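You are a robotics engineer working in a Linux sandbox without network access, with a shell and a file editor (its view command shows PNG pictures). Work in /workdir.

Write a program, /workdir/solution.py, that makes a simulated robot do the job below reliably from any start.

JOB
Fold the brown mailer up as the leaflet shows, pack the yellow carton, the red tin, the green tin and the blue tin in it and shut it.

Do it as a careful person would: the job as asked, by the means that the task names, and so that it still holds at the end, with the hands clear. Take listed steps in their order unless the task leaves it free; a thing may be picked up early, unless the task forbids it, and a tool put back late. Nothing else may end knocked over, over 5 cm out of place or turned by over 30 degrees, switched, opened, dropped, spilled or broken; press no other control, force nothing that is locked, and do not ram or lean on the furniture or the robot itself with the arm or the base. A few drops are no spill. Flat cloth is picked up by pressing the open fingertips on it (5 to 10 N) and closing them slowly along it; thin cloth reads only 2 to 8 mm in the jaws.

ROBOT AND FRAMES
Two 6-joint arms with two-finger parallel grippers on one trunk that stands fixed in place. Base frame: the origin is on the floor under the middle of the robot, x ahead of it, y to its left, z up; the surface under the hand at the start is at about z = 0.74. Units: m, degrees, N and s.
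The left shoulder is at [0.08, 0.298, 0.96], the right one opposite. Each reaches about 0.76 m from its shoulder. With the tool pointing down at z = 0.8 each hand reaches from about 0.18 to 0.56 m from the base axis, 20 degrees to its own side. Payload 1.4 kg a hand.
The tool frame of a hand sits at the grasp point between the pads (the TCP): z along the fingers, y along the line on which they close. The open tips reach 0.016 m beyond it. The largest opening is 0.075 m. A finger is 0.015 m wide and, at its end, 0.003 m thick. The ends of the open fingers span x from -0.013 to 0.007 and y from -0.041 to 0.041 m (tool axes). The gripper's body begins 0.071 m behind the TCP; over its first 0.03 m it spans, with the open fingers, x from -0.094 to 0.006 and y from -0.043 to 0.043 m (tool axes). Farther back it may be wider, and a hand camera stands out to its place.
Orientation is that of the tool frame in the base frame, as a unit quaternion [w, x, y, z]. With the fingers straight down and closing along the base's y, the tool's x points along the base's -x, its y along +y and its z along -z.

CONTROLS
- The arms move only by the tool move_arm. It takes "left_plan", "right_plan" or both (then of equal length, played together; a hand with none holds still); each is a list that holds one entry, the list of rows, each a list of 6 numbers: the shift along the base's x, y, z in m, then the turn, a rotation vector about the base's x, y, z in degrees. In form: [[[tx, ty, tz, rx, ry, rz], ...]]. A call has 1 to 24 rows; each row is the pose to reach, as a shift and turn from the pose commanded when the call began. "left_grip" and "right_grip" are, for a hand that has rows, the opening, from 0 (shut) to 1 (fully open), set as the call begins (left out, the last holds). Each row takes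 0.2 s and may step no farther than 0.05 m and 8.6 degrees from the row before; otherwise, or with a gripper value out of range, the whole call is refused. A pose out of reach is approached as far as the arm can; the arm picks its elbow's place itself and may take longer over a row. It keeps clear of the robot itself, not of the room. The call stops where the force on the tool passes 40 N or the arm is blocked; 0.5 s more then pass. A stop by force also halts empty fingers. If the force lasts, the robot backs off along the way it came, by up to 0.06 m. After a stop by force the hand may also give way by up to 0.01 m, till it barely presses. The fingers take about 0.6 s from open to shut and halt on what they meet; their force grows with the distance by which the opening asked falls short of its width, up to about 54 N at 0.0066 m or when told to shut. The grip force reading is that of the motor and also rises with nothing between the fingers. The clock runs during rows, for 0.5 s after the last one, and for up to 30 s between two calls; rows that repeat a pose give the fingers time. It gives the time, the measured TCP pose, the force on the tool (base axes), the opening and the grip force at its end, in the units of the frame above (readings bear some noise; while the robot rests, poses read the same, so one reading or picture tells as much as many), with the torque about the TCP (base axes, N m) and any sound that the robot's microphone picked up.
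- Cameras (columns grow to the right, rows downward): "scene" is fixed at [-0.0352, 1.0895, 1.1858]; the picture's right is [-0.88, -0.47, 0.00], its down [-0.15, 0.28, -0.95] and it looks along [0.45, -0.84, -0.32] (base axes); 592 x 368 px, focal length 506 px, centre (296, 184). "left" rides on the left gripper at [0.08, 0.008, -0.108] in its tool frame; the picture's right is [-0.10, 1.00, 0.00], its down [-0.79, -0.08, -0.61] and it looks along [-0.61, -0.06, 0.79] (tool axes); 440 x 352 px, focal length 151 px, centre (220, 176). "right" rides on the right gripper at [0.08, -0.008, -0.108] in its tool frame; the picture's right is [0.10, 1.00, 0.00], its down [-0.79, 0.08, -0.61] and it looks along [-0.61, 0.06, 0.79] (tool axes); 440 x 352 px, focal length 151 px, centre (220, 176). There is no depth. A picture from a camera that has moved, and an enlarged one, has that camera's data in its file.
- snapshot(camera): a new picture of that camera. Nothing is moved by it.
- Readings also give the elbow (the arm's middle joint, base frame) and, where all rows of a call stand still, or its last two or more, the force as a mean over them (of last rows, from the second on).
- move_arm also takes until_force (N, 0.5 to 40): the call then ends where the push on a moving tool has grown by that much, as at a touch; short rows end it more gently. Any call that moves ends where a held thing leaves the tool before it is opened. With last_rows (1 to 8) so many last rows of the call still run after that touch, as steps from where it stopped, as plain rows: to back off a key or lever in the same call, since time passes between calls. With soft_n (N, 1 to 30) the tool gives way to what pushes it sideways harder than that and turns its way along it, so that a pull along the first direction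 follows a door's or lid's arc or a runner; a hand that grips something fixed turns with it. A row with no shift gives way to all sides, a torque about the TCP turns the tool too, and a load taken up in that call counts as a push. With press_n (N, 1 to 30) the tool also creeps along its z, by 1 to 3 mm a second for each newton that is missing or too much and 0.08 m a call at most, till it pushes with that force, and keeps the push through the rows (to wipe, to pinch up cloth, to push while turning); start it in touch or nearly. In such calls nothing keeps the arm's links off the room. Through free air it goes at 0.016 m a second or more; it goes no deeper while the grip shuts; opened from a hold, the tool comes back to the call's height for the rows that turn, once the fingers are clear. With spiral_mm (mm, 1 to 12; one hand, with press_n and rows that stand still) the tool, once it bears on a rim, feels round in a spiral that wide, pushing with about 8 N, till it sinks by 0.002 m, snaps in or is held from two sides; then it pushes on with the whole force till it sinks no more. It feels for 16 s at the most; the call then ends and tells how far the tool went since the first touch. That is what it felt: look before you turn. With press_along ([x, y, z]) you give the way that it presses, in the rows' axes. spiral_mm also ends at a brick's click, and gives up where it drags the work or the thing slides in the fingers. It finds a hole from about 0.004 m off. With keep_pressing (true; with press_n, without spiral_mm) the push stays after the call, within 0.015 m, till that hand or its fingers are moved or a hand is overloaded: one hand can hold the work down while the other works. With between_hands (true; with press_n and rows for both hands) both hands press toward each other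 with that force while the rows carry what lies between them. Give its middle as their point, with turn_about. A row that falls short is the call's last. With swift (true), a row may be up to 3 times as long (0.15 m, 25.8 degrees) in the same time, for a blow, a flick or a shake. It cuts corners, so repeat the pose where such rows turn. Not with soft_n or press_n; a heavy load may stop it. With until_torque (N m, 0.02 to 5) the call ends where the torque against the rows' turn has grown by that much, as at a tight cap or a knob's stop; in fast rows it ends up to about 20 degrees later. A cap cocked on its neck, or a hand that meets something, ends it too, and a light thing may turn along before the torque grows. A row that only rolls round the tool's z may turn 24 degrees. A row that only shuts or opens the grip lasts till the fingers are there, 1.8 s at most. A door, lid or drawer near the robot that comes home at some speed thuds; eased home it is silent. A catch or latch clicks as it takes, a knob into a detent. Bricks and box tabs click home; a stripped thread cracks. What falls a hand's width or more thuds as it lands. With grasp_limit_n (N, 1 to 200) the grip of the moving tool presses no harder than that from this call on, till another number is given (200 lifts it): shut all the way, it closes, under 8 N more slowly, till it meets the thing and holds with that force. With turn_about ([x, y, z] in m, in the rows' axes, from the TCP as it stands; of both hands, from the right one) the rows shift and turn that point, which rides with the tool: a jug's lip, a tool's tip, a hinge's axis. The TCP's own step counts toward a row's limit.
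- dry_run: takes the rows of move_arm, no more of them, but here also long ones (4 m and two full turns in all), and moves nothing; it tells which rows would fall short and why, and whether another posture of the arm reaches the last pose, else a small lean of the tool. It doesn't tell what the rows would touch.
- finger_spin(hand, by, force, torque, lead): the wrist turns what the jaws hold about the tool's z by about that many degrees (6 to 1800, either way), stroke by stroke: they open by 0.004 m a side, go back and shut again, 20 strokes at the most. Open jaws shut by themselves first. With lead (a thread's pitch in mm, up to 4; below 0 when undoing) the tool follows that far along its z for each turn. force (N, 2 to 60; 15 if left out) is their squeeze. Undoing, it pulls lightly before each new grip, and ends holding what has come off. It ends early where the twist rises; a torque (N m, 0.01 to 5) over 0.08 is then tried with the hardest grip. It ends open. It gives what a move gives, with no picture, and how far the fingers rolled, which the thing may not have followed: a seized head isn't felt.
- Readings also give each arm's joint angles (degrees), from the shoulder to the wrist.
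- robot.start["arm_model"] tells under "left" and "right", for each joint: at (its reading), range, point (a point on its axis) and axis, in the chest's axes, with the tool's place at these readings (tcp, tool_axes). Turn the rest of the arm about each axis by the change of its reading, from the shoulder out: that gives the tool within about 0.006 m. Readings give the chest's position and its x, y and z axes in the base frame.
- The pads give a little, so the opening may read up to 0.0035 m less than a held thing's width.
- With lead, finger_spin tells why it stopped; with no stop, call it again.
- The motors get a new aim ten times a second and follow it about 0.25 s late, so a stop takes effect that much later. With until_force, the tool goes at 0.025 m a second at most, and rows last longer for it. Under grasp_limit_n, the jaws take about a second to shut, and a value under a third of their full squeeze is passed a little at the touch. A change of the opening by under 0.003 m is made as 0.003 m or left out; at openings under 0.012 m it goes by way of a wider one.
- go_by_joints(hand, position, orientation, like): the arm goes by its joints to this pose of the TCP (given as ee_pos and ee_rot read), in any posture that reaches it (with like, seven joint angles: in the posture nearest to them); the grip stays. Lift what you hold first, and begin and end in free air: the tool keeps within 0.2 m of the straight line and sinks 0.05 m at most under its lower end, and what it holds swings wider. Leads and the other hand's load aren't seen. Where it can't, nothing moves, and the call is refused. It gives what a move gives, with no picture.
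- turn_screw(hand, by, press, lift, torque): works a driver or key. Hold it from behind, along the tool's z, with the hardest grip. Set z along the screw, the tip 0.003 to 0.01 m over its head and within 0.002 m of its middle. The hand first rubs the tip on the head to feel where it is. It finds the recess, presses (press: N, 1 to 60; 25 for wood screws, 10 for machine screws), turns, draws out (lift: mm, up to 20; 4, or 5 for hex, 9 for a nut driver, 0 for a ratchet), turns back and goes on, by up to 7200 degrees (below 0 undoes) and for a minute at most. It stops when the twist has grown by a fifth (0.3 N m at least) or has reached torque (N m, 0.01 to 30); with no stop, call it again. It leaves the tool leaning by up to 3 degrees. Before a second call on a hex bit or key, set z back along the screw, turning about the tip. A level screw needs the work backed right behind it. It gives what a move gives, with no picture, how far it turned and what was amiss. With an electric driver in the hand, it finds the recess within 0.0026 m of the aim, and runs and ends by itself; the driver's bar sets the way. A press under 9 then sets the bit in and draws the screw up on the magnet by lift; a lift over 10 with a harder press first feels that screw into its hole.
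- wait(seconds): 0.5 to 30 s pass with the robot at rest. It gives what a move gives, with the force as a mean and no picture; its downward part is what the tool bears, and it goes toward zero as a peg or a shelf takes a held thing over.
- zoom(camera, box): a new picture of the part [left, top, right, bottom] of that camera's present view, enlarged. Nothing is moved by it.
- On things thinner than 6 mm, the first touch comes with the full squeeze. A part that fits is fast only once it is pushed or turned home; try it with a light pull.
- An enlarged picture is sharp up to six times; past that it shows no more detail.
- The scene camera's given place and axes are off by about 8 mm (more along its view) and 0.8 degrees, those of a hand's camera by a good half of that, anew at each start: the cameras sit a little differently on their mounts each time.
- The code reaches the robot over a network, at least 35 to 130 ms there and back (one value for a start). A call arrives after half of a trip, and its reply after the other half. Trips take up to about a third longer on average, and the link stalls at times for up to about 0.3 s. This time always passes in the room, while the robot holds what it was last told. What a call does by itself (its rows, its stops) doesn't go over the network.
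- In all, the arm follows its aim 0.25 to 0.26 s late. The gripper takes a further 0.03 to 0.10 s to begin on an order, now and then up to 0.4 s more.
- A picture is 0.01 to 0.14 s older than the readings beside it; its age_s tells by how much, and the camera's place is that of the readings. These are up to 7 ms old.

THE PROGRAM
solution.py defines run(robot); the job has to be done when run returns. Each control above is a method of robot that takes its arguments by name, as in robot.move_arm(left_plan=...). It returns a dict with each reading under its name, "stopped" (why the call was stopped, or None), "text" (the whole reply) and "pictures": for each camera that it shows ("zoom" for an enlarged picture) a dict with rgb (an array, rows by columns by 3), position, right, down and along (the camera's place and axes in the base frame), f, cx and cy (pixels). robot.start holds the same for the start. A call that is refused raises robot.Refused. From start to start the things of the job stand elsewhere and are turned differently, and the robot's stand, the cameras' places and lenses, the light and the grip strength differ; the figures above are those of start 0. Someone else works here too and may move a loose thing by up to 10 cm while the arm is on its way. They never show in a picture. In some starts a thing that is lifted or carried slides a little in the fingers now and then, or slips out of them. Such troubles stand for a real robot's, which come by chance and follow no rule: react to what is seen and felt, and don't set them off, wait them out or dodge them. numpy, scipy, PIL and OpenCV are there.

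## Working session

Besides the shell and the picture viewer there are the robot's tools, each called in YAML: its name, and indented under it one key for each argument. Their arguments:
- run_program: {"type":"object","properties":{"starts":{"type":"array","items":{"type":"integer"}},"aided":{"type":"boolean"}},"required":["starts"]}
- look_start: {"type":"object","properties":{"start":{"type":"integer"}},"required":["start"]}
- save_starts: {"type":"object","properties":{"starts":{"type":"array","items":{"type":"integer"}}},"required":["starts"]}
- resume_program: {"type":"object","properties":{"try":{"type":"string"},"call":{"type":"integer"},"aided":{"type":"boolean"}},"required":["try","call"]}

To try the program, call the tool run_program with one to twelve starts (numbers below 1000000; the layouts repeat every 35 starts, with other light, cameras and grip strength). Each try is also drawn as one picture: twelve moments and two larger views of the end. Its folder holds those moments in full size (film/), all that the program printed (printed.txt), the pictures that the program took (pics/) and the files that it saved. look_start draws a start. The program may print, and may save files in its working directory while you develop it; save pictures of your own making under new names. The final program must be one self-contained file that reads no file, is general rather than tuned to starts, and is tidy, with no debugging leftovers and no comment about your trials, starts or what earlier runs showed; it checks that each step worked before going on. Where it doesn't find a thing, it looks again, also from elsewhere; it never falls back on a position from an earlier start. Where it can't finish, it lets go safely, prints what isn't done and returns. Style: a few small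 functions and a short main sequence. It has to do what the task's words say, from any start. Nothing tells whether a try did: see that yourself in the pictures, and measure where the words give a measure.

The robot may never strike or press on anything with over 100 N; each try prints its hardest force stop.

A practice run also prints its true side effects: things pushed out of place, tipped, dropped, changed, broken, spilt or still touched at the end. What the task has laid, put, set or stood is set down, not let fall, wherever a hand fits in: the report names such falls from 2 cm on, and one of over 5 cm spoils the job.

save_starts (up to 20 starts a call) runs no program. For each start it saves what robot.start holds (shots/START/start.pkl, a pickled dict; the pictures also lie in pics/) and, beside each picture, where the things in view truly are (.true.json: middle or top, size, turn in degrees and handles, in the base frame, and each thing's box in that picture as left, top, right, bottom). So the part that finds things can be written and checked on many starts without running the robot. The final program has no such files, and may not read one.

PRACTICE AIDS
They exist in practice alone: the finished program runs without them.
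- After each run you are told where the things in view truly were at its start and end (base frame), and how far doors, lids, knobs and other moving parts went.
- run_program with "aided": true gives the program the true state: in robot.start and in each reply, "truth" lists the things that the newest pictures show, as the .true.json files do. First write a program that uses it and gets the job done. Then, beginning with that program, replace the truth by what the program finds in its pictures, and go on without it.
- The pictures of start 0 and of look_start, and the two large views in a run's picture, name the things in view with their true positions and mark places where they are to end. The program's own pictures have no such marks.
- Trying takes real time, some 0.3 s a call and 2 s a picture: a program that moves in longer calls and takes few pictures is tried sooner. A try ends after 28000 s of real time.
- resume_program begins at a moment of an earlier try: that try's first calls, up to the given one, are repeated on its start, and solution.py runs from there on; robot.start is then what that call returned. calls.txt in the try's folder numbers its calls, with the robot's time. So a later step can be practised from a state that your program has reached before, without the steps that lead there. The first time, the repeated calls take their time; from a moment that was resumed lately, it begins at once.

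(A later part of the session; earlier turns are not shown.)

run_program:
  starts: [3]
  aided: true

```text
start 3: the program ran to its end; ended at 2 s after 10 calls; force stops 0; side effects: none; picture: runs/002_start3/film.png
truly, at the start (base frame, m): brown mailer middle [0.409, 0.044, 0.741], turned -102.0 degrees; yellow carton middle [0.407, -0.295, 0.751], turned -52.0 degrees; brown mailer inside top [0.413, 0.043, 0.743], turned -102.0 degrees; red tin middle [0.297, 0.311, 0.75], turned -78.0 degrees; green tin middle [0.39, 0.312, 0.75], turned 101.0 degrees; blue tin middle [0.498, -0.206, 0.75], turned -96.0 degrees; brown mailer left front ear middle [0.342, 0.189, 0.741], turned to -0.0 degrees (shut 90.0, open 0.0); brown mailer left outer wall middle [0.437, 0.177, 0.741], turned to 0.0 degrees (shut 90.0, open 0.0); brown mailer left wall top middle [0.444, 0.212, 0.741], turned to 0.0 degrees (shut 90.0, open 0.0); brown mailer left inner wall middle [0.452, 0.247, 0.741], turned to 0.0 degrees (shut 90.0, open 0.0); brown mailer front wall middle [0.315, 0.064, 0.741], turned to 0.0 degrees (shut 90.0, open 0.0); brown mailer right wall top middle [0.373, -0.124, 0.741], turned to 0.0 degrees (shut 90.0, open 0.0); brown mailer right front ear middle [0.289, -0.062, 0.741], turned to -0.0 degrees (shut 90.0, open 0.0); brown mailer right inner wall middle [0.366, -0.159, 0.741], turned to 0.0 degrees (shut 90.0, open 0.0); brown mailer right outer wall middle [0.381, -0.089, 0.741], turned to 0.0 degrees (shut 90.0, open 0.0); brown mailer left back ear middle [0.529, 0.15, 0.741], turned to 0.0 degrees (shut 90.0, open 0.0)
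truly, at the end (base frame, m): brown mailer middle [0.409, 0.044, 0.741], turned -102.0 degrees; yellow carton middle [0.407, -0.295, 0.751], turned -52.0 degrees; brown mailer inside top [0.413, 0.043, 0.743], turned -102.0 degrees; red tin middle [0.297, 0.311, 0.75], turned -78.0 degrees; green tin middle [0.39, 0.312, 0.75], turned 101.0 degrees; blue tin middle [0.498, -0.206, 0.75], turned -96.0 degrees; brown mailer left front ear middle [0.342, 0.189, 0.741], turned to -0.0 degrees (shut 90.0, open 0.0); brown mailer left outer wall middle [0.437, 0.177, 0.741], turned to 0.0 degrees (shut 90.0, open 0.0); brown mailer left wall top middle [0.444, 0.212, 0.741], turned to 0.0 degrees (shut 90.0, open 0.0); brown mailer left inner wall middle [0.452, 0.247, 0.741], turned to 0.0 degrees (shut 90.0, open 0.0); brown mailer front wall middle [0.315, 0.064, 0.741], turned to 0.0 degrees (shut 90.0, open 0.0); brown mailer right wall top middle [0.373, -0.124, 0.741], turned to 0.0 degrees (shut 90.0, open 0.0); brown mailer right front ear middle [0.289, -0.062, 0.741], turned to -0.0 degrees (shut 90.0, open 0.0); brown mailer right inner wall middle [0.366, -0.159, 0.741], turned to 0.0 degrees (shut 90.0, open 0.0); brown mailer right outer wall middle [0.381, -0.089, 0.741], turned to 0.0 degrees (shut 90.0, open 0.0); brown mailer left back ear middle [0.529, 0.15, 0.741], turned to 0.0 degrees (shut 90.0, open 0.0)
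truly, parts that move: brown mailer left front ear turns from 90 (shut) to 0 (open) degrees: -0 at the start, -0 to -0 on the way, -0 at the end; brown mailer left outer wall turns from 90 (shut) to 0 (open) degrees: 0 at the start, 0 to 0 on the way, 0 at the end; brown mailer left wall top turns from 90 (shut) to 0 (open) degrees: 0 at the start, 0 to 0 on the way, 0 at the end; brown mailer left inner wall turns from 90 (shut) to 0 (open) degrees: 0 at the start, 0 to 0 on the way, 0 at the end; brown mailer front wall turns from 90 (shut) to 0 (open) degrees: 0 at the start, 0 to 0 on the way, 0 at the end; brown mailer right wall top turns from 90 (shut) to 0 (open) degrees: 0 at the start, 0 to 0 on the way, 0 at the end; brown mailer right front ear turns from 90 (shut) to 0 (open) degrees: -0 at the start, -0 to -0 on the way, -0 at the end; brown mailer right inner wall turns from 90 (shut) to 0 (open) degrees: 0 at the start, 0 to 0 on the way, 0 at the end
.085, 'rgb': (368, 592, 3)} 4.09 times; it has an f, cx and cy of its own
{'position': array([0.1065, 1.0147, 1.0985]), 'right': array([-0.9379, -0.347 ,  0.    ]), 'down': array([-0.1005,  0.2716, -0.9571]), 'along': array([ 0.3321, -0.8977, -0.2896]), 'f': 2067.1, 'cx': 831.6, 'cy': 384.4, 'age_s': 0.085, 'rgb': (368, 592, 3)} 4.09 times; it has an f, cx and cy of its own
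{'position': array([0.1065, 1.0147, 1.0985]), 'right': array([-0.9379, -0.347 ,  0.    ]), 'down': array([-0.1005,  0.2716, -0.9571]), 'along': array([ 0.3321, -0.8977, -0.2896]), 'f': 2067.1, 'cx': 1210.3, 'cy': -24.5, 'age_s': 0.077, 'rgb': (368, 592, 3)} 4.09 times; it has an f, cx and cy of its own
{'position': array([0.1065, 1.0147, 1.0985]), 'right': array([-0.9379, -0.347 ,  0.    ]), 'down': array([-0.1005,  0.2716, -0.9571]), 'along': array([ 0.3321, -0.8977, -0.2896]), 'f': 2067.1, 'cx': 995.2, 'cy': 139.0, 'age_s': 0.09, 'rgb': (368, 592, 3)} 4.09 times; it has an f, cx and cy of its own
{'position': array([0.1065, 1.0147, 1.0985]), 'right': array([-0.9379, -0.347 ,  0.    ]), 'down': array([-0.1005,  0.2716, -0.9571]), 'along': array([ 0.3321, -0.8977, -0.2896]), 'f': 2067.1, 'cx': 790.8, 'cy': 220.8, 'age_s': 0.097, 'rgb': (368, 592, 3)} 4.09 times; it has an f, cx and cy of its own
{'position': array([0.1065, 1.0147, 1.0985]), 'right': array([-0.9379, -0.347 ,  0.    ]), 'down': array([-0.1005,  0.2716, -0.9571]), 'along': array([ 0.3321, -0.8977, -0.2896]), 'f': 2067.1, 'cx': 1158.8, 'cy': -269.9, 'age_s': 0.096, 'rgb': (368, 592, 3)} 4.09 times; it has an f, cx and cy of its own
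{'position': array([0.1065, 1.0147, 1.0985]), 'right': array([-0.9379, -0.347 ,  0.    ]), 'down': array([-0.1005,  0.2716, -0.9571]), 'along': array([ 0.3321, -0.8977, -0.2896]), 'f': 2067.1, 'cx': 872.5, 'cy': -106.3, 'age_s': 0.086, 'rgb': (368, 592, 3)} 4.09 times; it has an f, cx and cy of its own
{'position': array([0.1065, 1.0147, 1.0985]), 'right': array([-0.9379, -0.347 ,  0.    ]), 'down': array([-0.1005,  0.2716, -0.9571]), 'along': array([ 0.3321, -0.8977, -0.2896]), 'f': 2067.1, 'cx': 668.1, 'cy': 16.4, 'age_s': 0.076, 'rgb': (368, 592, 3)} 4.09 times; it has an f, cx and cy of its own
{'position': array([0.1065, 1.0147, 1.0985]), 'right': array([-0.9379, -0.347 ,  0.    ]), 'down': array([-0.1005,  0.2716, -0.9571]), 'along': array([ 0.3321, -0.8977, -0.2896]), 'f': 1108.4, 'cx': 210.5, 'cy': 116.0, 'age_s': 0.099, 'rgb': (368, 592, 3)} 2.19 times; it has an f, cx and cy of its own
```

```bash
cd /workdir; ls runs/* runs/002_start3/*; python3 -c "
from PIL import Image
W=Image.new('RGB',(592*3,368*3))
for i in range(9):
    W.paste(Image.open(f'runs/002_start3/z{i}.png'),((i%3)*592,(i//3)*368))
W.save('/tmp/a.png')
"; cat runs/002_start3/calls.txt; head -c 3000 runs/002_start3/printed.txt
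```

```text
runs/002_start3/calls.txt
runs/002_start3/film.png
runs/002_start3/printed.txt
runs/002_start3/solution.py
runs/002_start3/z0.png
runs/002_start3/z1.png
runs/002_start3/z2.png
runs/002_start3/z3.png
runs/002_start3/z4.png
runs/002_start3/z5.png
runs/002_start3/z6.png
runs/002_start3/z7.png
runs/002_start3/z8.png
runs/002_start3/z9.png

runs/002_start3:
calls.txt
film
film.png
pics
printed.txt
solution.py
z0.png
z1.png
z2.png
z3.png
z4.png
z5.png
z6.png
z7.png
z8.png
z9.png

runs/002_start3/film:
00_0s.png
01_0s.png
02_0s.png
03_0s.png
04_0s.png
05_0s.png
06_2s.png
07_2s.png
08_2s.png
09_2s.png
10_2s.png
11_2s.png

runs/002_start3/pics:
000_left.json
000_left.png
000_right.json
000_right.png
000_scene.json
000_scene.png
001_zoom.json
001_zoom.png
002_zoom.json
002_zoom.png
003_zoom.json
003_zoom.png
004_zoom.json
004_zoom.png
005_zoom.json
005_zoom.png
006_zoom.json
006_zoom.png
007_zoom.json
007_zoom.png
008_zoom.json
008_zoom.png
009_zoom.json
009_zoom.png
010_zoom.json
010_zoom.png
1 0.1 s zoom
2 0.2 s zoom
3 0.5 s zoom
4 0.7 s zoom
5 0.9 s zoom
6 1.1 s zoom
7 1.3 s zoom
8 1.5 s zoom
9 1.7 s zoom
10 1.9 s zoom
dict_keys(['stopped', 'text', 't', 'left_ee_pos', 'left_ee_rot', 'left_wrist_force', 'left_wrist_torque', 'left_finger_gap', 'left_gripper_force', 'left_joint angles', 'left_elbow', 'right_ee_pos', 'right_ee_rot', 'right_wrist_force', 'right_wrist_torque', 'right_finger_gap', 'right_gripper_force', 'right_joint angles', 'right_elbow', 'chest position', 'chest axes', 'truth', 'pictures', 'arm_model'])
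{'name': 'brown mailer', 'centre': [0.409, 0.044, 0.741], 'size': [0.206, 0.128, 0.003], 'yaw': -102.0, 'tilt': 0, 'foot_top_z': [0.74, 0.743]}
{'name': 'yellow carton', 'centre': [0.407, -0.295, 0.751], 'size': [0.075, 0.04, 0.022], 'yaw': -52.0, 'tilt': 0, 'foot_top_z': [0.74, 0.762]}
{'name': 'brown mailer inside', 'top': [0.413, 0.043, 0.743], 'size': [0.162, 0.101], 'yaw': -102.0}
{'name': 'red tin', 'centre': [0.297, 0.311, 0.75], 'size': [0.048, 0.048, 0.02], 'yaw': -78.0, 'tilt': 0, 'foot_top_z': [0.74, 0.76]}
{'name': 'green tin', 'centre': [0.39, 0.312, 0.75], 'size': [0.048, 0.048, 0.02], 'yaw': 101.0, 'tilt': 0, 'foot_top_z': [0.74, 0.76]}
{'name': 'blue tin', 'centre': [0.498, -0.206, 0.75], 'size': [0.048, 0.048, 0.02], 'yaw': -96.0, 'tilt': 0, 'foot_top_z': [0.74, 0.76]}
{'name': 'brown mailer left front ear', 'centre': [0.342, 0.189, 0.741], 'handles': [[0.351, 0.211, 0.741]], 'moves': 'turns', 'axis': [0.98, -0.21, 0.0], 'pivot': [0.334, 0.162, 0.741], 'now': -0.0, 'shut_open': [90.0, 0.0]}
{'name': 'brown mailer left outer wall', 'centre': [0.437, 0.177, 0.741], 'moves': 'turns', 'axis': [0.98, -0.21, 0.0], 'pivot': [0.43, 0.145, 0.741], 'now': 0.0, 'shut_open': [90.0, 0.0]}
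{'name': 'brown mailer left wall top', 'centre': [0.444, 0.212, 0.741], 'moves': 'turns', 'axis': [0.98, -0.21, 0.0], 'pivot': [0.444, 0.209, 0.741], 'now': 0.0, 'shut_open': [90.0, 0.0]}
{'name': 'brown mailer left inner wall', 'centre': [0.452, 0.247, 0.741], 'handles': [[0.457, 0.27, 0.741]], 'moves': 'turns', 'axis': [0.98, -0.21, 0.0], 'pivot': [0.445, 0.215, 0.741], 'now': 0.0, 'shut_open': [90.0, 0.0]}
{'name': 'brown mailer front wall', 'centre': [0.315, 0.064, 0.741], 'moves': 'turns', 'axis': [0.21, 0.98, 0.0], 'pivot': [0.346, 0.057, 0.741], 'now': 0.0, 'shut_open': [90.0, 0.0]}
{'name': 'brown mailer right wall top', 'centre': [0.373, -0.124, 0.741], 'moves': 'turns', 'axis': [-0.98, 0.21, 0.0], 'pivot': [0.374, -0.121, 0.741], 'now': 0.0, 'shut_open': [90.0, 0.0]}
{'name': 'brown mailer right front ear', 'centre': [0.289, -0.062, 0.741], 'handles': [[0.288, -0.086, 0.741]], 'moves': 'turns', 'axis': [-0.98, 0.21, 0.0], 'pivot': [0.293, -0.034, 0.741], 'now': -0.0, 'shut_open': [90.0, 0.0]}
{'name': 'brown mailer right inner wall', 'centre': [0.366, -0.159, 0.741], 'handles': [[0.361, -0.182, 0.741]], 'moves': 'turns', 'axis': [-0.98, 0.21, 0.0], 'pivot': [0.373, -0.127, 0.741], 'now': 0.0, 'shut_open': [90.0, 0.0]}
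{'name': 'brown mailer right outer wall', 'centre': [0.381, -0.089, 0.741], 'moves': 'turns', 'axis': [-0.98, 0.21, 0.0], 'pivot': [0.38
```

View /tmp/a.png

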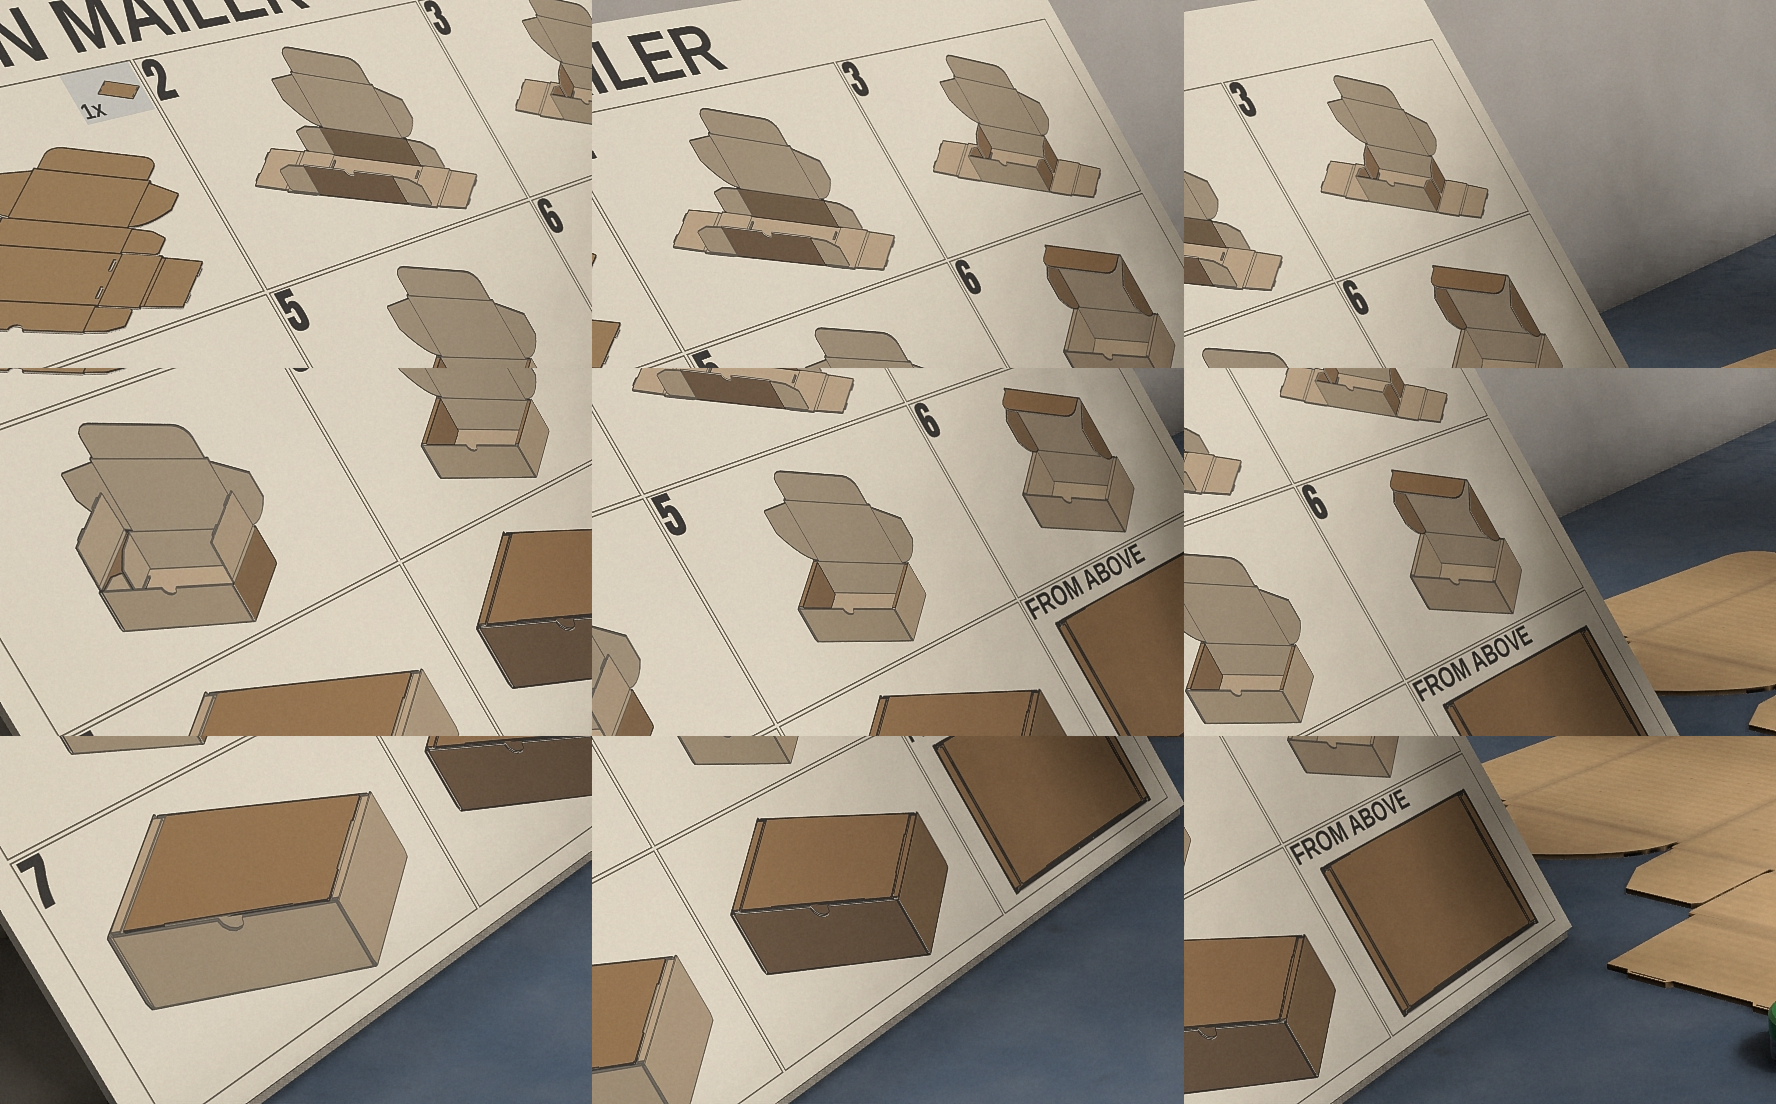

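View /workdir/runs/002_start3/film.png

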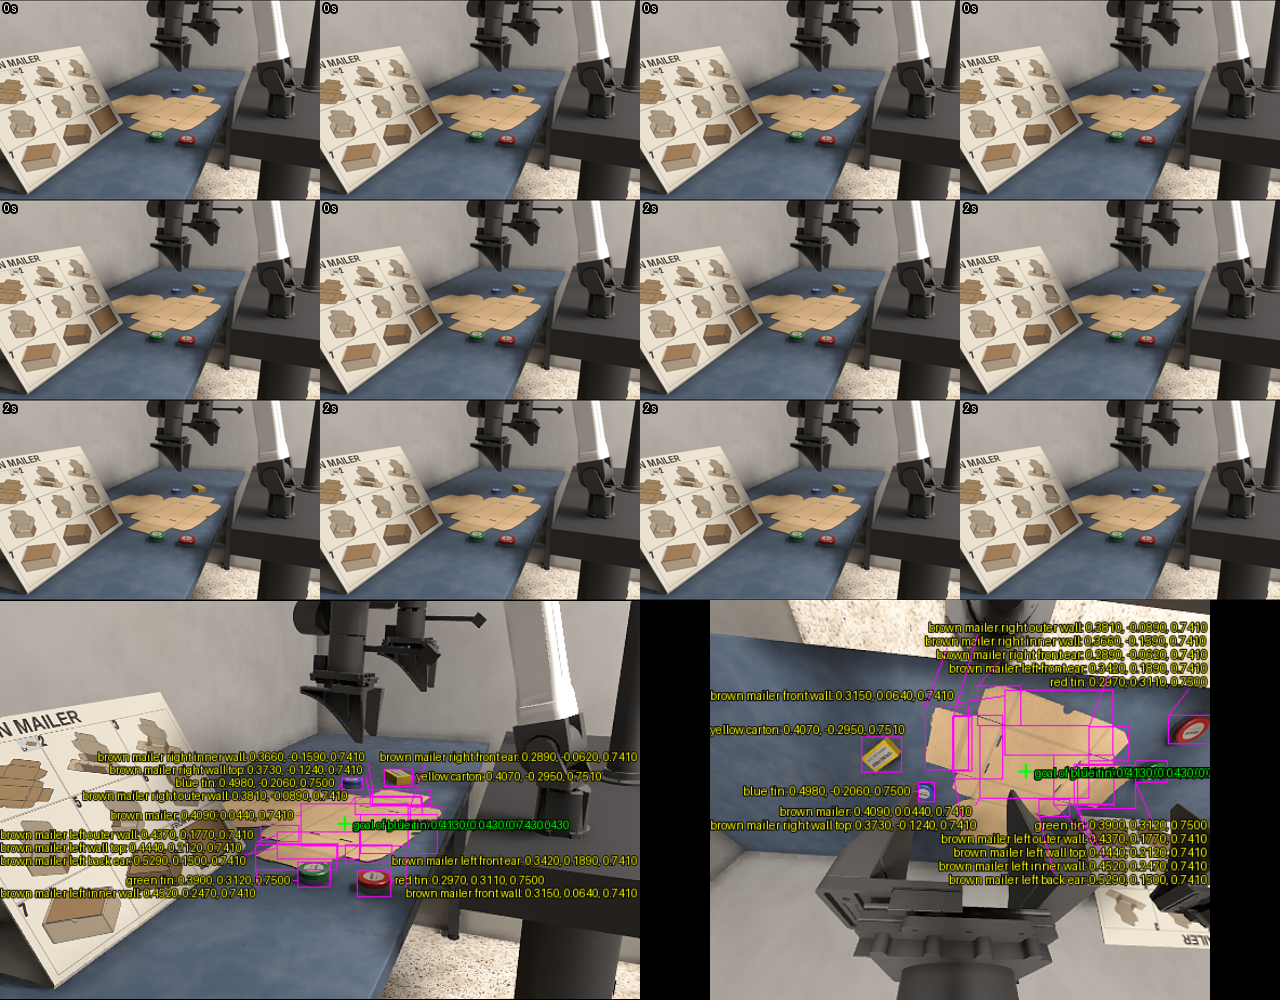

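```bash
cd /workdir; python3 -c "
import json,pickle,numpy as np,collections
acc=collections.defaultdict(list)
for s in range(20):
    T={}
    for c in ['scene','left','right']:
        L=json.load(open(f'shots/{s}/pics/000_{c}.true.json'))['things']
        for t in L: T[t['name']]=t
    m=T['brown mailer']; c=np.array(m['centre'])
    a=np.array(T['brown mailer left inner wall']['pivot'])-np.array(T['brown mailer right inner wall']['pivot']) if 'brown mailer right inner wall' in T and 'brown mailer left inner wall' in T else None
    y=np.radians(m['yaw']+90) if a is None else np.arctan2(a[1],a[0])-np.pi/2
    R=np.array([[np.cos(y),np.sin(y),0],[-np.sin(y),np.cos(y),0],[0,0,1]])
    for n,t in T.items():
        if 'moves' in t:
            acc[n].append(np.r_[R@(np.array(t['pivot'])-c),R@(np.array(t['centre'])-c),R@(np.array(t.get('handles',[c])[0])-c)])
np.set_printoptions(precision=1,suppress=True,linewidth=200)
for n,v in acc.items(): print(n,len(v),np.mean(v,0)*1000)
"; pip list 2>/dev/null | head -50; free -g
```

```text
brown mailer right front ear 14 [ -97.3  -99.7    0.   -95.1 -128.5    0.   -91.4 -151.7    0. ]
brown mailer left wall top 20 [  0.2 168.3   0.    0.1 172.    0.    0.    0.    0. ]
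brown mailer left inner wall 19 [  0.  175.2   0.    0.2 207.3   0.    0.2 231.4   0. ]
brown mailer left outer wall 20 [  0.  103.3   0.    0.1 136.1   0.    0.    0.    0. ]
brown mailer left front ear 20 [-97.2 100.1   0.  -95.3 128.7   0.  -91.2 151.9   0. ]
brown mailer right outer wall 19 [  -0.1 -103.2    0.    -0.1 -135.9    0.     0.     0.     0. ]
brown mailer right wall top 17 [  -0.1 -168.3    0.    -0.2 -171.8    0.     0.     0.     0. ]
brown mailer right inner wall 16 [  -0.2 -175.     0.    -0.  -207.     0.    -0.  -231.3    0. ]
brown mailer front wall 17 [-64.1   0.1   0.  -96.2   0.3   0.    0.    0.    0. ]
brown mailer left back ear 11 [ 97.4  99.9   0.   95.5 128.6   0.   91.7 151.8   0. ]
brown mailer back wall 7 [63.9 -0.1  0.  96.7 -0.3  0.   0.   0.   0. ]
brown mailer right back ear 13 [  97.1  -99.9    0.    95.1 -128.6    0.    91.1 -151.8    0. ]
brown mailer right lid wing 3 [ 189.7  -92.3    0.   192.5 -116.2    0.   205.6 -140.     0. ]
brown mailer left lid wing 2 [189.8  91.    0.  192.7 115.5   0.  206.1 139.3   0. ]
brown mailer lid 2 [128.6  -0.4   0.  191.3  -0.5   0.    0.    0.    0. ]
               total        used        free      shared  buff/cache   available
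Mem:               3           0           3           0           0           3
Swap:              0           0           0
```

```bash
cd /workdir; mkdir -p dev; cat > solution.py <<'E'
import numpy as np, time
from PIL import Image
from scipy.spatial.transform import Rotation as Rot
def show(r,tag=''):
    print('---',tag, list(r.get('pictures',{}).keys()), type(r.get('pictures')))
    print(r['text'][:1500])
def run(robot):
    print([m for m in dir(robot) if not m.startswith('_')])
    t=time.time()
    rows=[[0,0,0.1*k/8,0,37*k/8,0] for k in range(1,9)]
    r=robot.move_arm(left_plan=[rows],right_plan=[[[0,-0.2*k/8,0,0,0,0] for k in range(1,9)]],right_grip=0)
    show(r,'move'); print(time.time()-t, r.keys())
    r=robot.wait(seconds=1); show(r,'wait')
    r=robot.dry_run(left_plan=[[[0.5,0,0,0,0,0]]]); show(r,'dry'); print(r.keys())
    r=robot.snapshot(camera='left'); show(r,'snap'); print(r.keys())
    r=robot.zoom(camera='left',box=[110,88,330,264]); show(r,'zoom')
    rows=[[0,0,-0.25*k/12,0,0,0] for k in range(1,13)]
    r=robot.move_arm(right_plan=[[[0,0,-0.2*k/8,0,0,0] for k in range(1,9)]]); show(r,'down')
    r=robot.move_arm(right_plan=[[[0,0,-0.08*k/8,0,0,0] for k in range(1,9)]],until_force=6); show(r,'touch')
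    r=robot.wait(seconds=1); show(r,'wait')
    r=robot.move_arm(right_plan=[[[0,0,0.02,0,0,0]]]); show(r,'up')
E
```

```text
(no output)
```

run_program:
  starts: [3]
  aided: true

```text
start 3: the program ran to its end; ended at 10 s after 9 calls; force stops 0; side effects: none; picture: runs/003_start3/film.png
truly, at the start (base frame, m): brown mailer middle [0.409, 0.044, 0.741], turned -102.0 degrees; yellow carton middle [0.407, -0.295, 0.751], turned -52.0 degrees; brown mailer inside top [0.413, 0.043, 0.743], turned -102.0 degrees; red tin middle [0.297, 0.311, 0.75], turned -78.0 degrees; green tin middle [0.39, 0.312, 0.75], turned 101.0 degrees; blue tin middle [0.498, -0.206, 0.75], turned -96.0 degrees; brown mailer left front ear middle [0.342, 0.189, 0.741], turned to -0.0 degrees (shut 90.0, open 0.0); brown mailer left outer wall middle [0.437, 0.177, 0.741], turned to 0.0 degrees (shut 90.0, open 0.0); brown mailer left wall top middle [0.444, 0.212, 0.741], turned to 0.0 degrees (shut 90.0, open 0.0); brown mailer left inner wall middle [0.452, 0.247, 0.741], turned to 0.0 degrees (shut 90.0, open 0.0); brown mailer front wall middle [0.315, 0.064, 0.741], turned to 0.0 degrees (shut 90.0, open 0.0); brown mailer right wall top middle [0.373, -0.124, 0.741], turned to 0.0 degrees (shut 90.0, open 0.0); brown mailer right front ear middle [0.289, -0.062, 0.741], turned to -0.0 degrees (shut 90.0, open 0.0); brown mailer right inner wall middle [0.366, -0.159, 0.741], turned to 0.0 degrees (shut 90.0, open 0.0); brown mailer right outer wall middle [0.381, -0.089, 0.741], turned to 0.0 degrees (shut 90.0, open 0.0); brown mailer left back ear middle [0.529, 0.15, 0.741], turned to 0.0 degrees (shut 90.0, open 0.0)
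truly, at the end (base frame, m): brown mailer middle [0.409, 0.044, 0.741], turned -102.0 degrees; yellow carton middle [0.407, -0.295, 0.751], turned -52.0 degrees; brown mailer inside top [0.413, 0.043, 0.743], turned -102.0 degrees; red tin middle [0.297, 0.311, 0.75], turned -78.0 degrees; green tin middle [0.39, 0.312, 0.75], turned 101.0 degrees; blue tin middle [0.498, -0.206, 0.75], turned -96.0 degrees; brown mailer right inner wall middle [0.366, -0.159, 0.741], turned to 0.0 degrees (shut 90.0, open 0.0); brown mailer right wall top middle [0.373, -0.124, 0.741], turned to 0.0 degrees (shut 90.0, open 0.0); brown mailer right outer wall middle [0.381, -0.089, 0.741], turned to 0.0 degrees (shut 90.0, open 0.0); brown mailer right front ear middle [0.289, -0.062, 0.741], turned to -0.0 degrees (shut 90.0, open 0.0); brown mailer right back ear middle [0.475, -0.102, 0.741], turned to 0.0 degrees (shut 90.0, open 0.0); brown mailer left front ear middle [0.342, 0.189, 0.741], turned to -0.0 degrees (shut 90.0, open 0.0); brown mailer left outer wall middle [0.437, 0.177, 0.741], turned to 0.0 degrees (shut 90.0, open 0.0); brown mailer left wall top middle [0.444, 0.212, 0.741], turned to 0.0 degrees (shut 90.0, open 0.0); brown mailer left inner wall middle [0.452, 0.247, 0.741], turned to 0.0 degrees (shut 90.0, open 0.0); brown mailer front wall middle [0.315, 0.064, 0.741], turned to 0.0 degrees (shut 90.0, open 0.0)
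truly, parts that move: brown mailer left front ear turns from 90 (shut) to 0 (open) degrees: -0 at the start, -0 to -0 on the way, -0 at the end; brown mailer left outer wall turns from 90 (shut) to 0 (open) degrees: 0 at the start, 0 to 0 on the way, 0 at the end; brown mailer left wall top turns from 90 (shut) to 0 (open) degrees: 0 at the start, 0 to 0 on the way, 0 at the end; brown mailer left inner wall turns from 90 (shut) to 0 (open) degrees: 0 at the start, 0 to 0 on the way, 0 at the end; brown mailer front wall turns from 90 (shut) to 0 (open) degrees: 0 at the start, 0 to 0 on the way, 0 at the end; brown mailer right wall top turns from 90 (shut) to 0 (open) degrees: 0 at the start, 0 to 0 on the way, 0 at the end; brown mailer right front ear turns from 90 (shut) to 0 (open) degrees: -0 at the start, -0 to -0 on the way, -0 at the end; brown mailer right inner wall turns from 90 (shut) to 0 (open) degrees: 0 at the start, 0 to 0 on the way, 0 at the end
081, -0.001, 0.997, 0.004]
left_wrist_force: [-0.9, 1.0, 0.2]
left_wrist_torque: [0.0, 0.0, 0.03]
left_finger_gap: 0.0749
left_gripper_force: 0.1
left_joint angles: [17.5, 25.7, 0.0, 75.9, 87.4, 87.7, 17.5]
left_elbow: [0.1881, 0.2589, 1.1979]
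right_ee_pos: [0.3107, -0.2011, 0.7561]
right_ee_rot: [0.001, 0.001, 1.0, -0.003]
right_wrist_force: [3.3, 0.9, 2.1]
right_wrist_torque: [-0.08, 0.07, -0.04]
right_finger_gap: 0.0
right_gripper_force: 44.3
right_joint angles: [18.8, 29.3, 0.0, 124.7, 26.0, 90.3, 18.8]
right_elbow: [0.201, -0.2519, 1.1901]
right joints allow a turn about the tool's z of: [100.0, -140.0]
chest position: [0.0001, -0.0, 0.96]
chest axes: [[1.0, 0.0, 0.0], [0.0, 1.0, 0.0], [0.0, 0.0, 1.0]]
stopped in row 6 (right hand): the force on the tool changed by as much as was asked; the commanded pose now lies on the row's line, as far along as the tool got
--- wait [] <class 'dict'>
t: 9.6
left_ee_pos: [0.3471, 0.1884, 0.9774]
left_ee_rot: [-0.081, -0.001, 0.997, 0.004]
left_wrist_force: [-1.1, 0.4, -0.1]
left_mean force: [-0.9, 0.04, -0.69]
left_wrist_torque: [0.02, 0.0, 0.05]
left_finger_gap: 0.0749
left_gripper_force: 0.1
left_joint angles: [17.5, 25.7, 0.0, 75.9, 87.4, 87.7, 17.5]
left_elbow: [0.1881, 0.2589, 1.1979]
right_ee_pos: [0.3107, -0.2011, 0.7561]
right_ee_rot: [0.001, 0.001, 1.0, -0.003]
right_wrist_force: [2.0, 0.6, 0.9]
right_mean force: [2.96, 1.19, 1.33]
right_wrist_torque: [-0.04, 0.04, -0.03]
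right_finger_gap: 0.0
right_gripper_force: 44.3
right_joint angles: [18.8, 29.3, 0.0, 124.7, 26.0, 90.3, 18.8]
right_elbow: [0.201, -0.2519, 1.1901]
chest position: [0.0001, -0.0, 0.96]
chest axes: [[1.0, 0.0, 0.0], [0.0, 1.0, 0.0], [0.0, 0.0, 1.0]]
--- up [] <class 'dict'>
t: 10.4
left_ee_pos: [0.3471, 0.1884, 0.9774]
left_ee_rot: [-0.081, -0.001, 0.997, 0.004]
left_wrist_force: [-0.9, 0.7, -0.2]
left_wrist_torque: [0.02, 0.0, 0.0]
left_finger_gap: 0.0749
left_gripper_force: 0.2
left_joint angles: [17.5, 25.7, 0.0, 75.9, 87.4, 87.7, 17.5]
left_elbow: [0.1881, 0.2589, 1.1979]
right_ee_pos: [0.3097, -0.2015, 0.7759]
right_ee_rot: [0.002, 0.001, 1.0, -0.003]
right_wrist_force: [1.8, 0.9, -2.7]
right_wrist_torque: [0.04, -0.07, 0.0]
right_finger_gap: 0.0
right_gripper_force: 43.9
right_joint angles: [18.7, 25.7, 0.0, 124.1, 30.1, 90.3, 18.8]
right_elbow: [0.1871, -0.257, 1.198]
right joints allow a turn about the tool's z of: [100.0, -140.0]
chest position: [0.0001, -0.0, 0.96]
chest axes: [[1.0, 0.0, 0.0], [0.0, 1.0, 0.0], [0.0, 0.0, 1.0]]
```

```bash
cd /workdir; grep -v -E "chest|elbow|torque|gripper_force" runs/003_start3/printed.txt | head -90 | cut -c1-400; ls runs/003_start3/pics
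```

```text
['Refused', 'start']
--- move [] <class 'dict'>
t: 1.2
left_ee_pos: [0.3468, 0.1883, 0.9773]
left_ee_rot: [-0.082, -0.001, 0.997, 0.004]
left_wrist_force: [-5.6, 0.4, -2.1]
left_finger_gap: 0.0749
left_joint angles: [17.5, 25.7, 0.0, 76.0, 87.5, 87.6, 17.5]
left hand out of reach, approached as far as the arm can: row 3 (row 3: joint 4 at its end (1 is at the shoulder); short by 0.013 m and 4.0 degrees)
right_ee_pos: [0.31, -0.1993, 1.0032]
right_ee_rot: [-0.001, 0.001, 1.0, -0.003]
right_wrist_force: [-2.2, -0.3, -2.1]
right_finger_gap: 0.0
right_joint angles: [19.1, 8.8, 0.0, 89.8, 81.6, 90.3, 19.2]
left joints allow a turn about the tool's z of: [140.0, -100.0]
right joints allow a turn about the tool's z of: [100.0, -140.0]
--- wait [] <class 'dict'>
t: 2.8
left_ee_pos: [0.3469, 0.1883, 0.9773]
left_ee_rot: [-0.082, -0.001, 0.997, 0.004]
left_wrist_force: [-4.5, 1.9, -2.1]
left_mean force: [-4.81, 0.9, -1.73]
left_finger_gap: 0.0749
left_joint angles: [17.5, 25.7, 0.0, 76.0, 87.5, 87.6, 17.5]
right_ee_pos: [0.31, -0.1993, 1.0033]
right_ee_rot: [0.0, 0.001, 1.0, -0.003]
right_wrist_force: [0.8, 0.4, -1.2]
right_mean force: [0.66, 0.19, -0.61]
right_finger_gap: 0.0
right_joint angles: [19.1, 8.8, 0.0, 89.8, 81.6, 90.4, 19.2]
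--- dry [] <class 'dict'>
left hand would fall short: row 1 (row 1: joint 4 at its end (1 is at the shoulder); short by 0.496 m and 0.0 degrees; no clear posture reaches the last pose from here)
dict_keys(['stopped', 'text', 'left hand would fall short', 'truth', 'pictures'])
--- snap ['left'] <class 'dict'>
taken
dict_keys(['stopped', 'text', 'taken', 'truth', 'pictures'])
--- zoom ['zoom'] <class 'dict'>
2.00 times; it has an f, cx and cy of its own
--- down [] <class 'dict'>
t: 5.2
left_ee_pos: [0.347, 0.1883, 0.9773]
left_ee_rot: [-0.082, -0.001, 0.997, 0.004]
left_wrist_force: [-4.0, 1.5, -1.0]
left_finger_gap: 0.0749
left_joint angles: [17.5, 25.7, 0.0, 76.0, 87.5, 87.6, 17.5]
right_ee_pos: [0.3113, -0.1998, 0.8021]
right_ee_rot: [0.003, 0.001, 1.0, -0.003]
right_wrist_force: [-0.5, 0.9, 2.4]
right_finger_gap: 0.0
right_joint angles: [18.9, 21.8, 0.0, 122.0, 36.0, 90.4, 19.0]
right joints allow a turn about the tool's z of: [100.0, -140.0]
--- touch [] <class 'dict'>
t: 8.1
left_ee_pos: [0.3471, 0.1884, 0.9774]
left_ee_rot: [-0.081, -0.001, 0.997, 0.004]
left_wrist_force: [-0.9, 1.0, 0.2]
left_finger_gap: 0.0749
left_joint angles: [17.5, 25.7, 0.0, 75.9, 87.4, 87.7, 17.5]
right_ee_pos: [0.3107, -0.2011, 0.7561]
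right_ee_rot: [0.001, 0.001, 1.0, -0.003]
right_wrist_force: [3.3, 0.9, 2.1]
right_finger_gap: 0.0
right_joint angles: [18.8, 29.3, 0.0, 124.7, 26.0, 90.3, 18.8]
right joints allow a turn about the tool's z of: [100.0, -140.0]
stopped in row 6 (right hand): the force on the tool changed by as much as was asked; the commanded pose now lies on the row's line, as far along as the tool got
--- wait [] <class 'dict'>
t: 9.6
left_ee_pos: [0.3471, 0.1884, 0.9774]
left_ee_rot: [-0.081, -0.001, 0.997, 0.004]
left_wrist_force: [-1.1, 0.4, -0.1]
left_mean force: [-0.9, 0.04, -0.69]
left_finger_gap: 0.0749
left_joint angles: [17.5, 25.7, 0.0, 75.9, 87.4, 87.7, 17.5]
right_ee_pos: [0.3107, -0.2011, 0.7561]
right_ee_rot: [0.001, 0.001, 1.0, -0.003]
right_wrist_force: [2.0, 0.6, 0.9]
right_mean force: [2.96, 1.19, 1.33]
right_finger_gap: 0.0
right_joint angles: [18.8, 29.3, 0.0, 124.7, 26.0, 90.3, 18.8]
--- up [] <class 'dict'>
t: 10.4
left_ee_pos: [0.3471, 0.1884, 0.9774]
left_ee_rot: [-0.081, -0.001, 0.997, 0.004]
left_wrist_force: [-0.9, 0.7, -0.2]
left_finger_gap: 0.0749
left_joint angles: [17.5, 25.7, 0.0, 75.9, 87.4, 87.7, 17.5]
right_ee_pos: [0.3097, -0.2015, 0.7759]
right_ee_rot: [0.002, 0.001, 1.0, -0.003]
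right_wrist_force: [1.8, 0.9, -2.7]
right_finger_gap: 0.0
000_left.json
000_left.png
000_right.json
000_right.png
000_scene.json
000_scene.png
004_left.json
004_left.png
005_zoom.json
005_zoom.png
```

```bash
cd /workdir; cat > dev/base.py <<'E'
import numpy as np
import cv2
from scipy.spatial.transform import Rotation as Rot, Slerp
from scipy.optimize import least_squares

HANDS = ('left', 'right')
TABLE = 0.74


def rot(axis, deg):
    axis = np.asarray(axis, float)
    return Rot.from_rotvec(axis / np.linalg.norm(axis) * np.radians(deg)).as_matrix()


def pose(p=(0, 0, 0), R=None):
    T = np.eye(4)
    T[:3, 3] = p
    if R is not None:
        T[:3, :3] = R
    return T


def inv(T):
    return pose(-T[:3, :3].T @ T[:3, 3], T[:3, :3].T)


def apply(T, pts):
    return np.asarray(pts, float) @ T[:3, :3].T + T[:3, 3]


def turn_about(point, axis, deg):
    R = rot(axis, deg)
    return pose(np.asarray(point) - R @ np.asarray(point), R)


def rotvec(R):
    return Rot.from_matrix(R).as_rotvec()


def between(A, B, s):
    w = rotvec(B[:3, :3] @ A[:3, :3].T)
    return pose(A[:3, 3] + s * (B[:3, 3] - A[:3, 3]), Rot.from_rotvec(s * w).as_matrix() @ A[:3, :3])


def gap(A, B):
    return np.linalg.norm(A[:3, 3] - B[:3, 3]), np.degrees(np.linalg.norm(rotvec(B[:3, :3] @ A[:3, :3].T)))


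class Chain:
    """Kinematics of one arm (six joints, degrees)."""
    USED = [0, 1, 3, 4, 5, 6]

    def __init__(self, model, chest):
        u = self.USED
        self.at = np.array(model['at'])[u]
        self.range = np.array(model['range'])[u]
        self.point = np.array(model['point'])[u] + chest
        self.axis = np.array(model['axis'])[u]
        self.axis /= np.linalg.norm(self.axis, axis=1)[:, None]
        self.tool = pose(np.array(model['tcp']) + chest, Rot.from_matrix(np.array(model['tool_axes']).T).as_matrix())

    def frames(self, q):
        T, points, axes = np.eye(4), [], []
        for p, a, d in zip(self.point, self.axis, np.radians(q - self.at)):
            points.append(apply(T, p))
            axes.append(T[:3, :3] @ a)
            K = np.array([[0, -a[2], a[1]], [a[2], 0, -a[0]], [-a[1], a[0], 0]])
            R = np.eye(3) + np.sin(d) * K + (1 - np.cos(d)) * K @ K
            T = T @ pose(p - R @ p, R)
        return T @ self.tool, np.array(points), np.array(axes)

    def fk(self, q):
        return self.frames(q)[0]

    def jacobian(self, q):
        T, points, axes = self.frames(q)
        return T, np.vstack([np.cross(axes, T[:3, 3] - points).T, axes.T])

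    def ik(self, goal, q=None, steps=40):
        q = np.array(self.at if q is None else q, float)
        weight = np.array([1, 1, 1, .2, .2, .2])
        for _ in range(steps):
            T, J = self.jacobian(q)
            e = np.r_[goal[:3, 3] - T[:3, 3], cv2.Rodrigues(goal[:3, :3] @ T[:3, :3].T)[0].ravel()] * weight
            if np.linalg.norm(e) < 1e-4:
                break
            J = J * weight[:, None]
            dq = np.degrees(np.linalg.solve(J.T @ J + 1e-4 * np.eye(6), J.T @ e))
            q = np.clip(q + dq * min(1, 25 / (np.abs(dq).max() + 1e-9)), self.range[:, 0], self.range[:, 1])
        return q, np.linalg.norm(e)

    def margin(self, q):
        return np.minimum(q - self.range[:, 0], self.range[:, 1] - q).min()


def read_pose(r, hand):
    w, x, y, z = r[hand + '_ee_rot']
    return pose(r[hand + '_ee_pos'], Rot.from_quat([x, y, z, w]).as_matrix())


def read_joints(r, hand):
    return np.array(r[hand + '_joint angles'], float)[Chain.USED]


def cam_pose(pic):
    R = Rot.from_matrix(np.array([pic['right'], pic['down'], pic['along']]).T).as_matrix()
    return pose(pic['position'], R)


def tool_axes(z, x_hint):
    z = np.asarray(z, float) / np.linalg.norm(z)
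    x = np.asarray(x_hint, float) - z * np.dot(z, x_hint)
    x /= np.linalg.norm(x)
    return np.array([x, np.cross(z, x), z]).T


DOWN = tool_axes([0, 0, -1], [-1, 0, 0])
E
cat > dev/rig0.py <<'E'
import pickle
LOG = []
class Rig:
    def __init__(self, robot):
        self.robot = robot
        self.last = robot.start
        self.cmd = {h: read_pose(self.last, h) for h in HANDS}
        self.log('start', robot.start)
    def log(self, tag, r):
        LOG.append(dict(tag=tag, r={k: v for k, v in r.items()}, last={k: v for k, v in self.last.items() if k != 'pictures'}, cmd={h: self.cmd[h].copy() for h in HANDS}))
    def save(self):
        pickle.dump(LOG, open('log.pkl', 'wb'))
    def read(self, h):
        return read_pose(self.last, h)
    def path(self, paths, step=0.03, turn=6.0, hold=0, grips={}, tag='move', **opts):
        """paths: hand -> list of poses (equal lengths)"""
        n = len(next(iter(paths.values())))
        prev = {h: self.cmd[h] for h in paths}
        rows = {h: [] for h in paths}
        for i in range(n):
            k = max(1, max(int(np.ceil(max(gap(prev[h], paths[h][i])[0] / step, gap(prev[h], paths[h][i])[1] / turn) - 1e-6)) for h in paths))
            for h in paths:
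                rows[h] += [between(prev[h], paths[h][i], j / k) for j in range(1, k + 1)]
                prev[h] = paths[h][i]
        for h in paths:
            rows[h] += [rows[h][-1]] * hold
        total = len(rows[h])
        for a in range(0, total, 24):
            args = dict(opts)
            for h in paths:
                C = self.cmd[h]
                args[h + '_plan'] = [[np.r_[T[:3, 3] - C[:3, 3], np.degrees(rotvec(T[:3, :3] @ C[:3, :3].T))].tolist() for T in rows[h][a:a + 24]]]
                if h in grips:
                    args[h + '_grip'] = grips[h]
            r = self.last = self.robot.move_arm(**args)
            odd = r['stopped'] or 'out of reach' in r['text']
            for h in paths:
                self.cmd[h] = self.read(h) if odd else rows[h][a:a + 24][-1]
            self.log(tag, r)
            if odd:
                print(tag, 'STOP', r['stopped'], [l for l in r['text'].split('\n') if 'out of reach' in l])
                return r
        return r
    def go(self, hand, T, grip=None, **kw):
        return self.path({hand: [T]}, grips={} if grip is None else {hand: grip}, **kw)
    def snap(self, cam, tag='snap'):
        r = self.robot.snapshot(camera=cam); self.log(tag, r); self.truth = r.get('truth'); return r['pictures'][cam]
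    def zoom(self, cam, box, tag='zoom'):
        r = self.robot.zoom(camera=cam, box=[int(b) for b in box]); self.log(tag + ':' + cam, r); self.truth = r.get('truth'); return r['pictures']['zoom']
    def scene_at(self, p, width=0.3, tag='zoom'):
        s = self.robot.start['pictures']['scene'] if 'scene' in self.robot.start.get('pictures', {}) else self.scene
        c = apply(inv(cam_pose(s)), p)
        u, v = s['f'] * c[:2] / c[2] + [s['cx'], s['cy']]
        w = s['f'] * width / c[2] / 2; h = w * 368 / 592
        u = np.clip(u, w, 592 - w); v = np.clip(v, h, 368 - h)
        return self.zoom('scene', [u - w, v - h, u + w, v + h], tag)
E
cat > dev/e1.py <<'E'
def run(robot):
    g = Rig(robot)
    try:
        g.go('right', pose([0.3,-0.35,0.98],DOWN))
        # gripper views
        for yaw in (0,-90,90):
            for grip in (1,0):
                g.go('left', pose([0.3,0.45,0.86],rot([0,0,1],yaw-20)@DOWN), grip=grip, hold=3)
                g.scene_at([0.3,0.45,0.91],0.34)
        g.snap('left')
        g.go('left', pose([0.33,0.2,0.95],DOWN), grip=1)
        g.go('left', pose([0.33,0.06,0.92],rot([0,1,0],15)@DOWN), hold=3)
        g.snap('left')
        for b in ([0,0,220,176],[220,0,440,176],[110,60,330,236]):
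            g.zoom('left',b)
        g.go('left', pose([0.44,0.06,0.95],rot([0,1,0],0)@DOWN), hold=3)
        g.snap('left')
        for b in ([0,0,220,176],[220,0,440,176],[110,60,330,236]):
            g.zoom('left',b)
    finally:
        g.save()
E
cat dev/base.py dev/rig0.py dev/e1.py > solution.py
cat > dev/sheet.py <<'E'
import sys,glob,os
from PIL import Image,ImageDraw
def sheet(files,cols=3,w=592,out='/tmp/a.png'):
    ims=[Image.open(f).convert('RGB') for f in files]
    ims=[i.resize((w,int(i.height*w/i.width)),Image.LANCZOS) for i in ims]
    rows=[ims[i:i+cols] for i in range(0,len(ims),cols)]
    W=Image.new('RGB',(w*cols,sum(max(i.height for i in r) for r in rows)))
    y=0;k=0;d=ImageDraw.Draw(W)
    for r in rows:
        for j,i in enumerate(r):
            W.paste(i,(j*w,y)); d.text((j*w+3,y+3),os.path.basename(files[k])[:-4],fill=(255,255,0)); k+=1
        y+=max(i.height for i in r)
    W.save(out); print(W.size,len(files))
if __name__=='__main__':
    run=sorted(glob.glob('/workdir/runs/*'))[-1] if sys.argv[1]=='last' else glob.glob('/workdir/runs/'+sys.argv[1]+'*')[0]
    fs=[f for f in sorted(glob.glob(run+'/pics/*.png'),key=lambda f:int(os.path.basename(f).split('_')[0])) if not os.path.basename(f).startswith('000')]
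    sl=eval('slice('+sys.argv[2].replace(':',',')+')') if len(sys.argv)>2 else slice(None)
    sheet(fs[sl],int(sys.argv[3]) if len(sys.argv)>3 else 3,int(sys.argv[4]) if len(sys.argv)>4 else 592)
E
```

```text
(no output)
```

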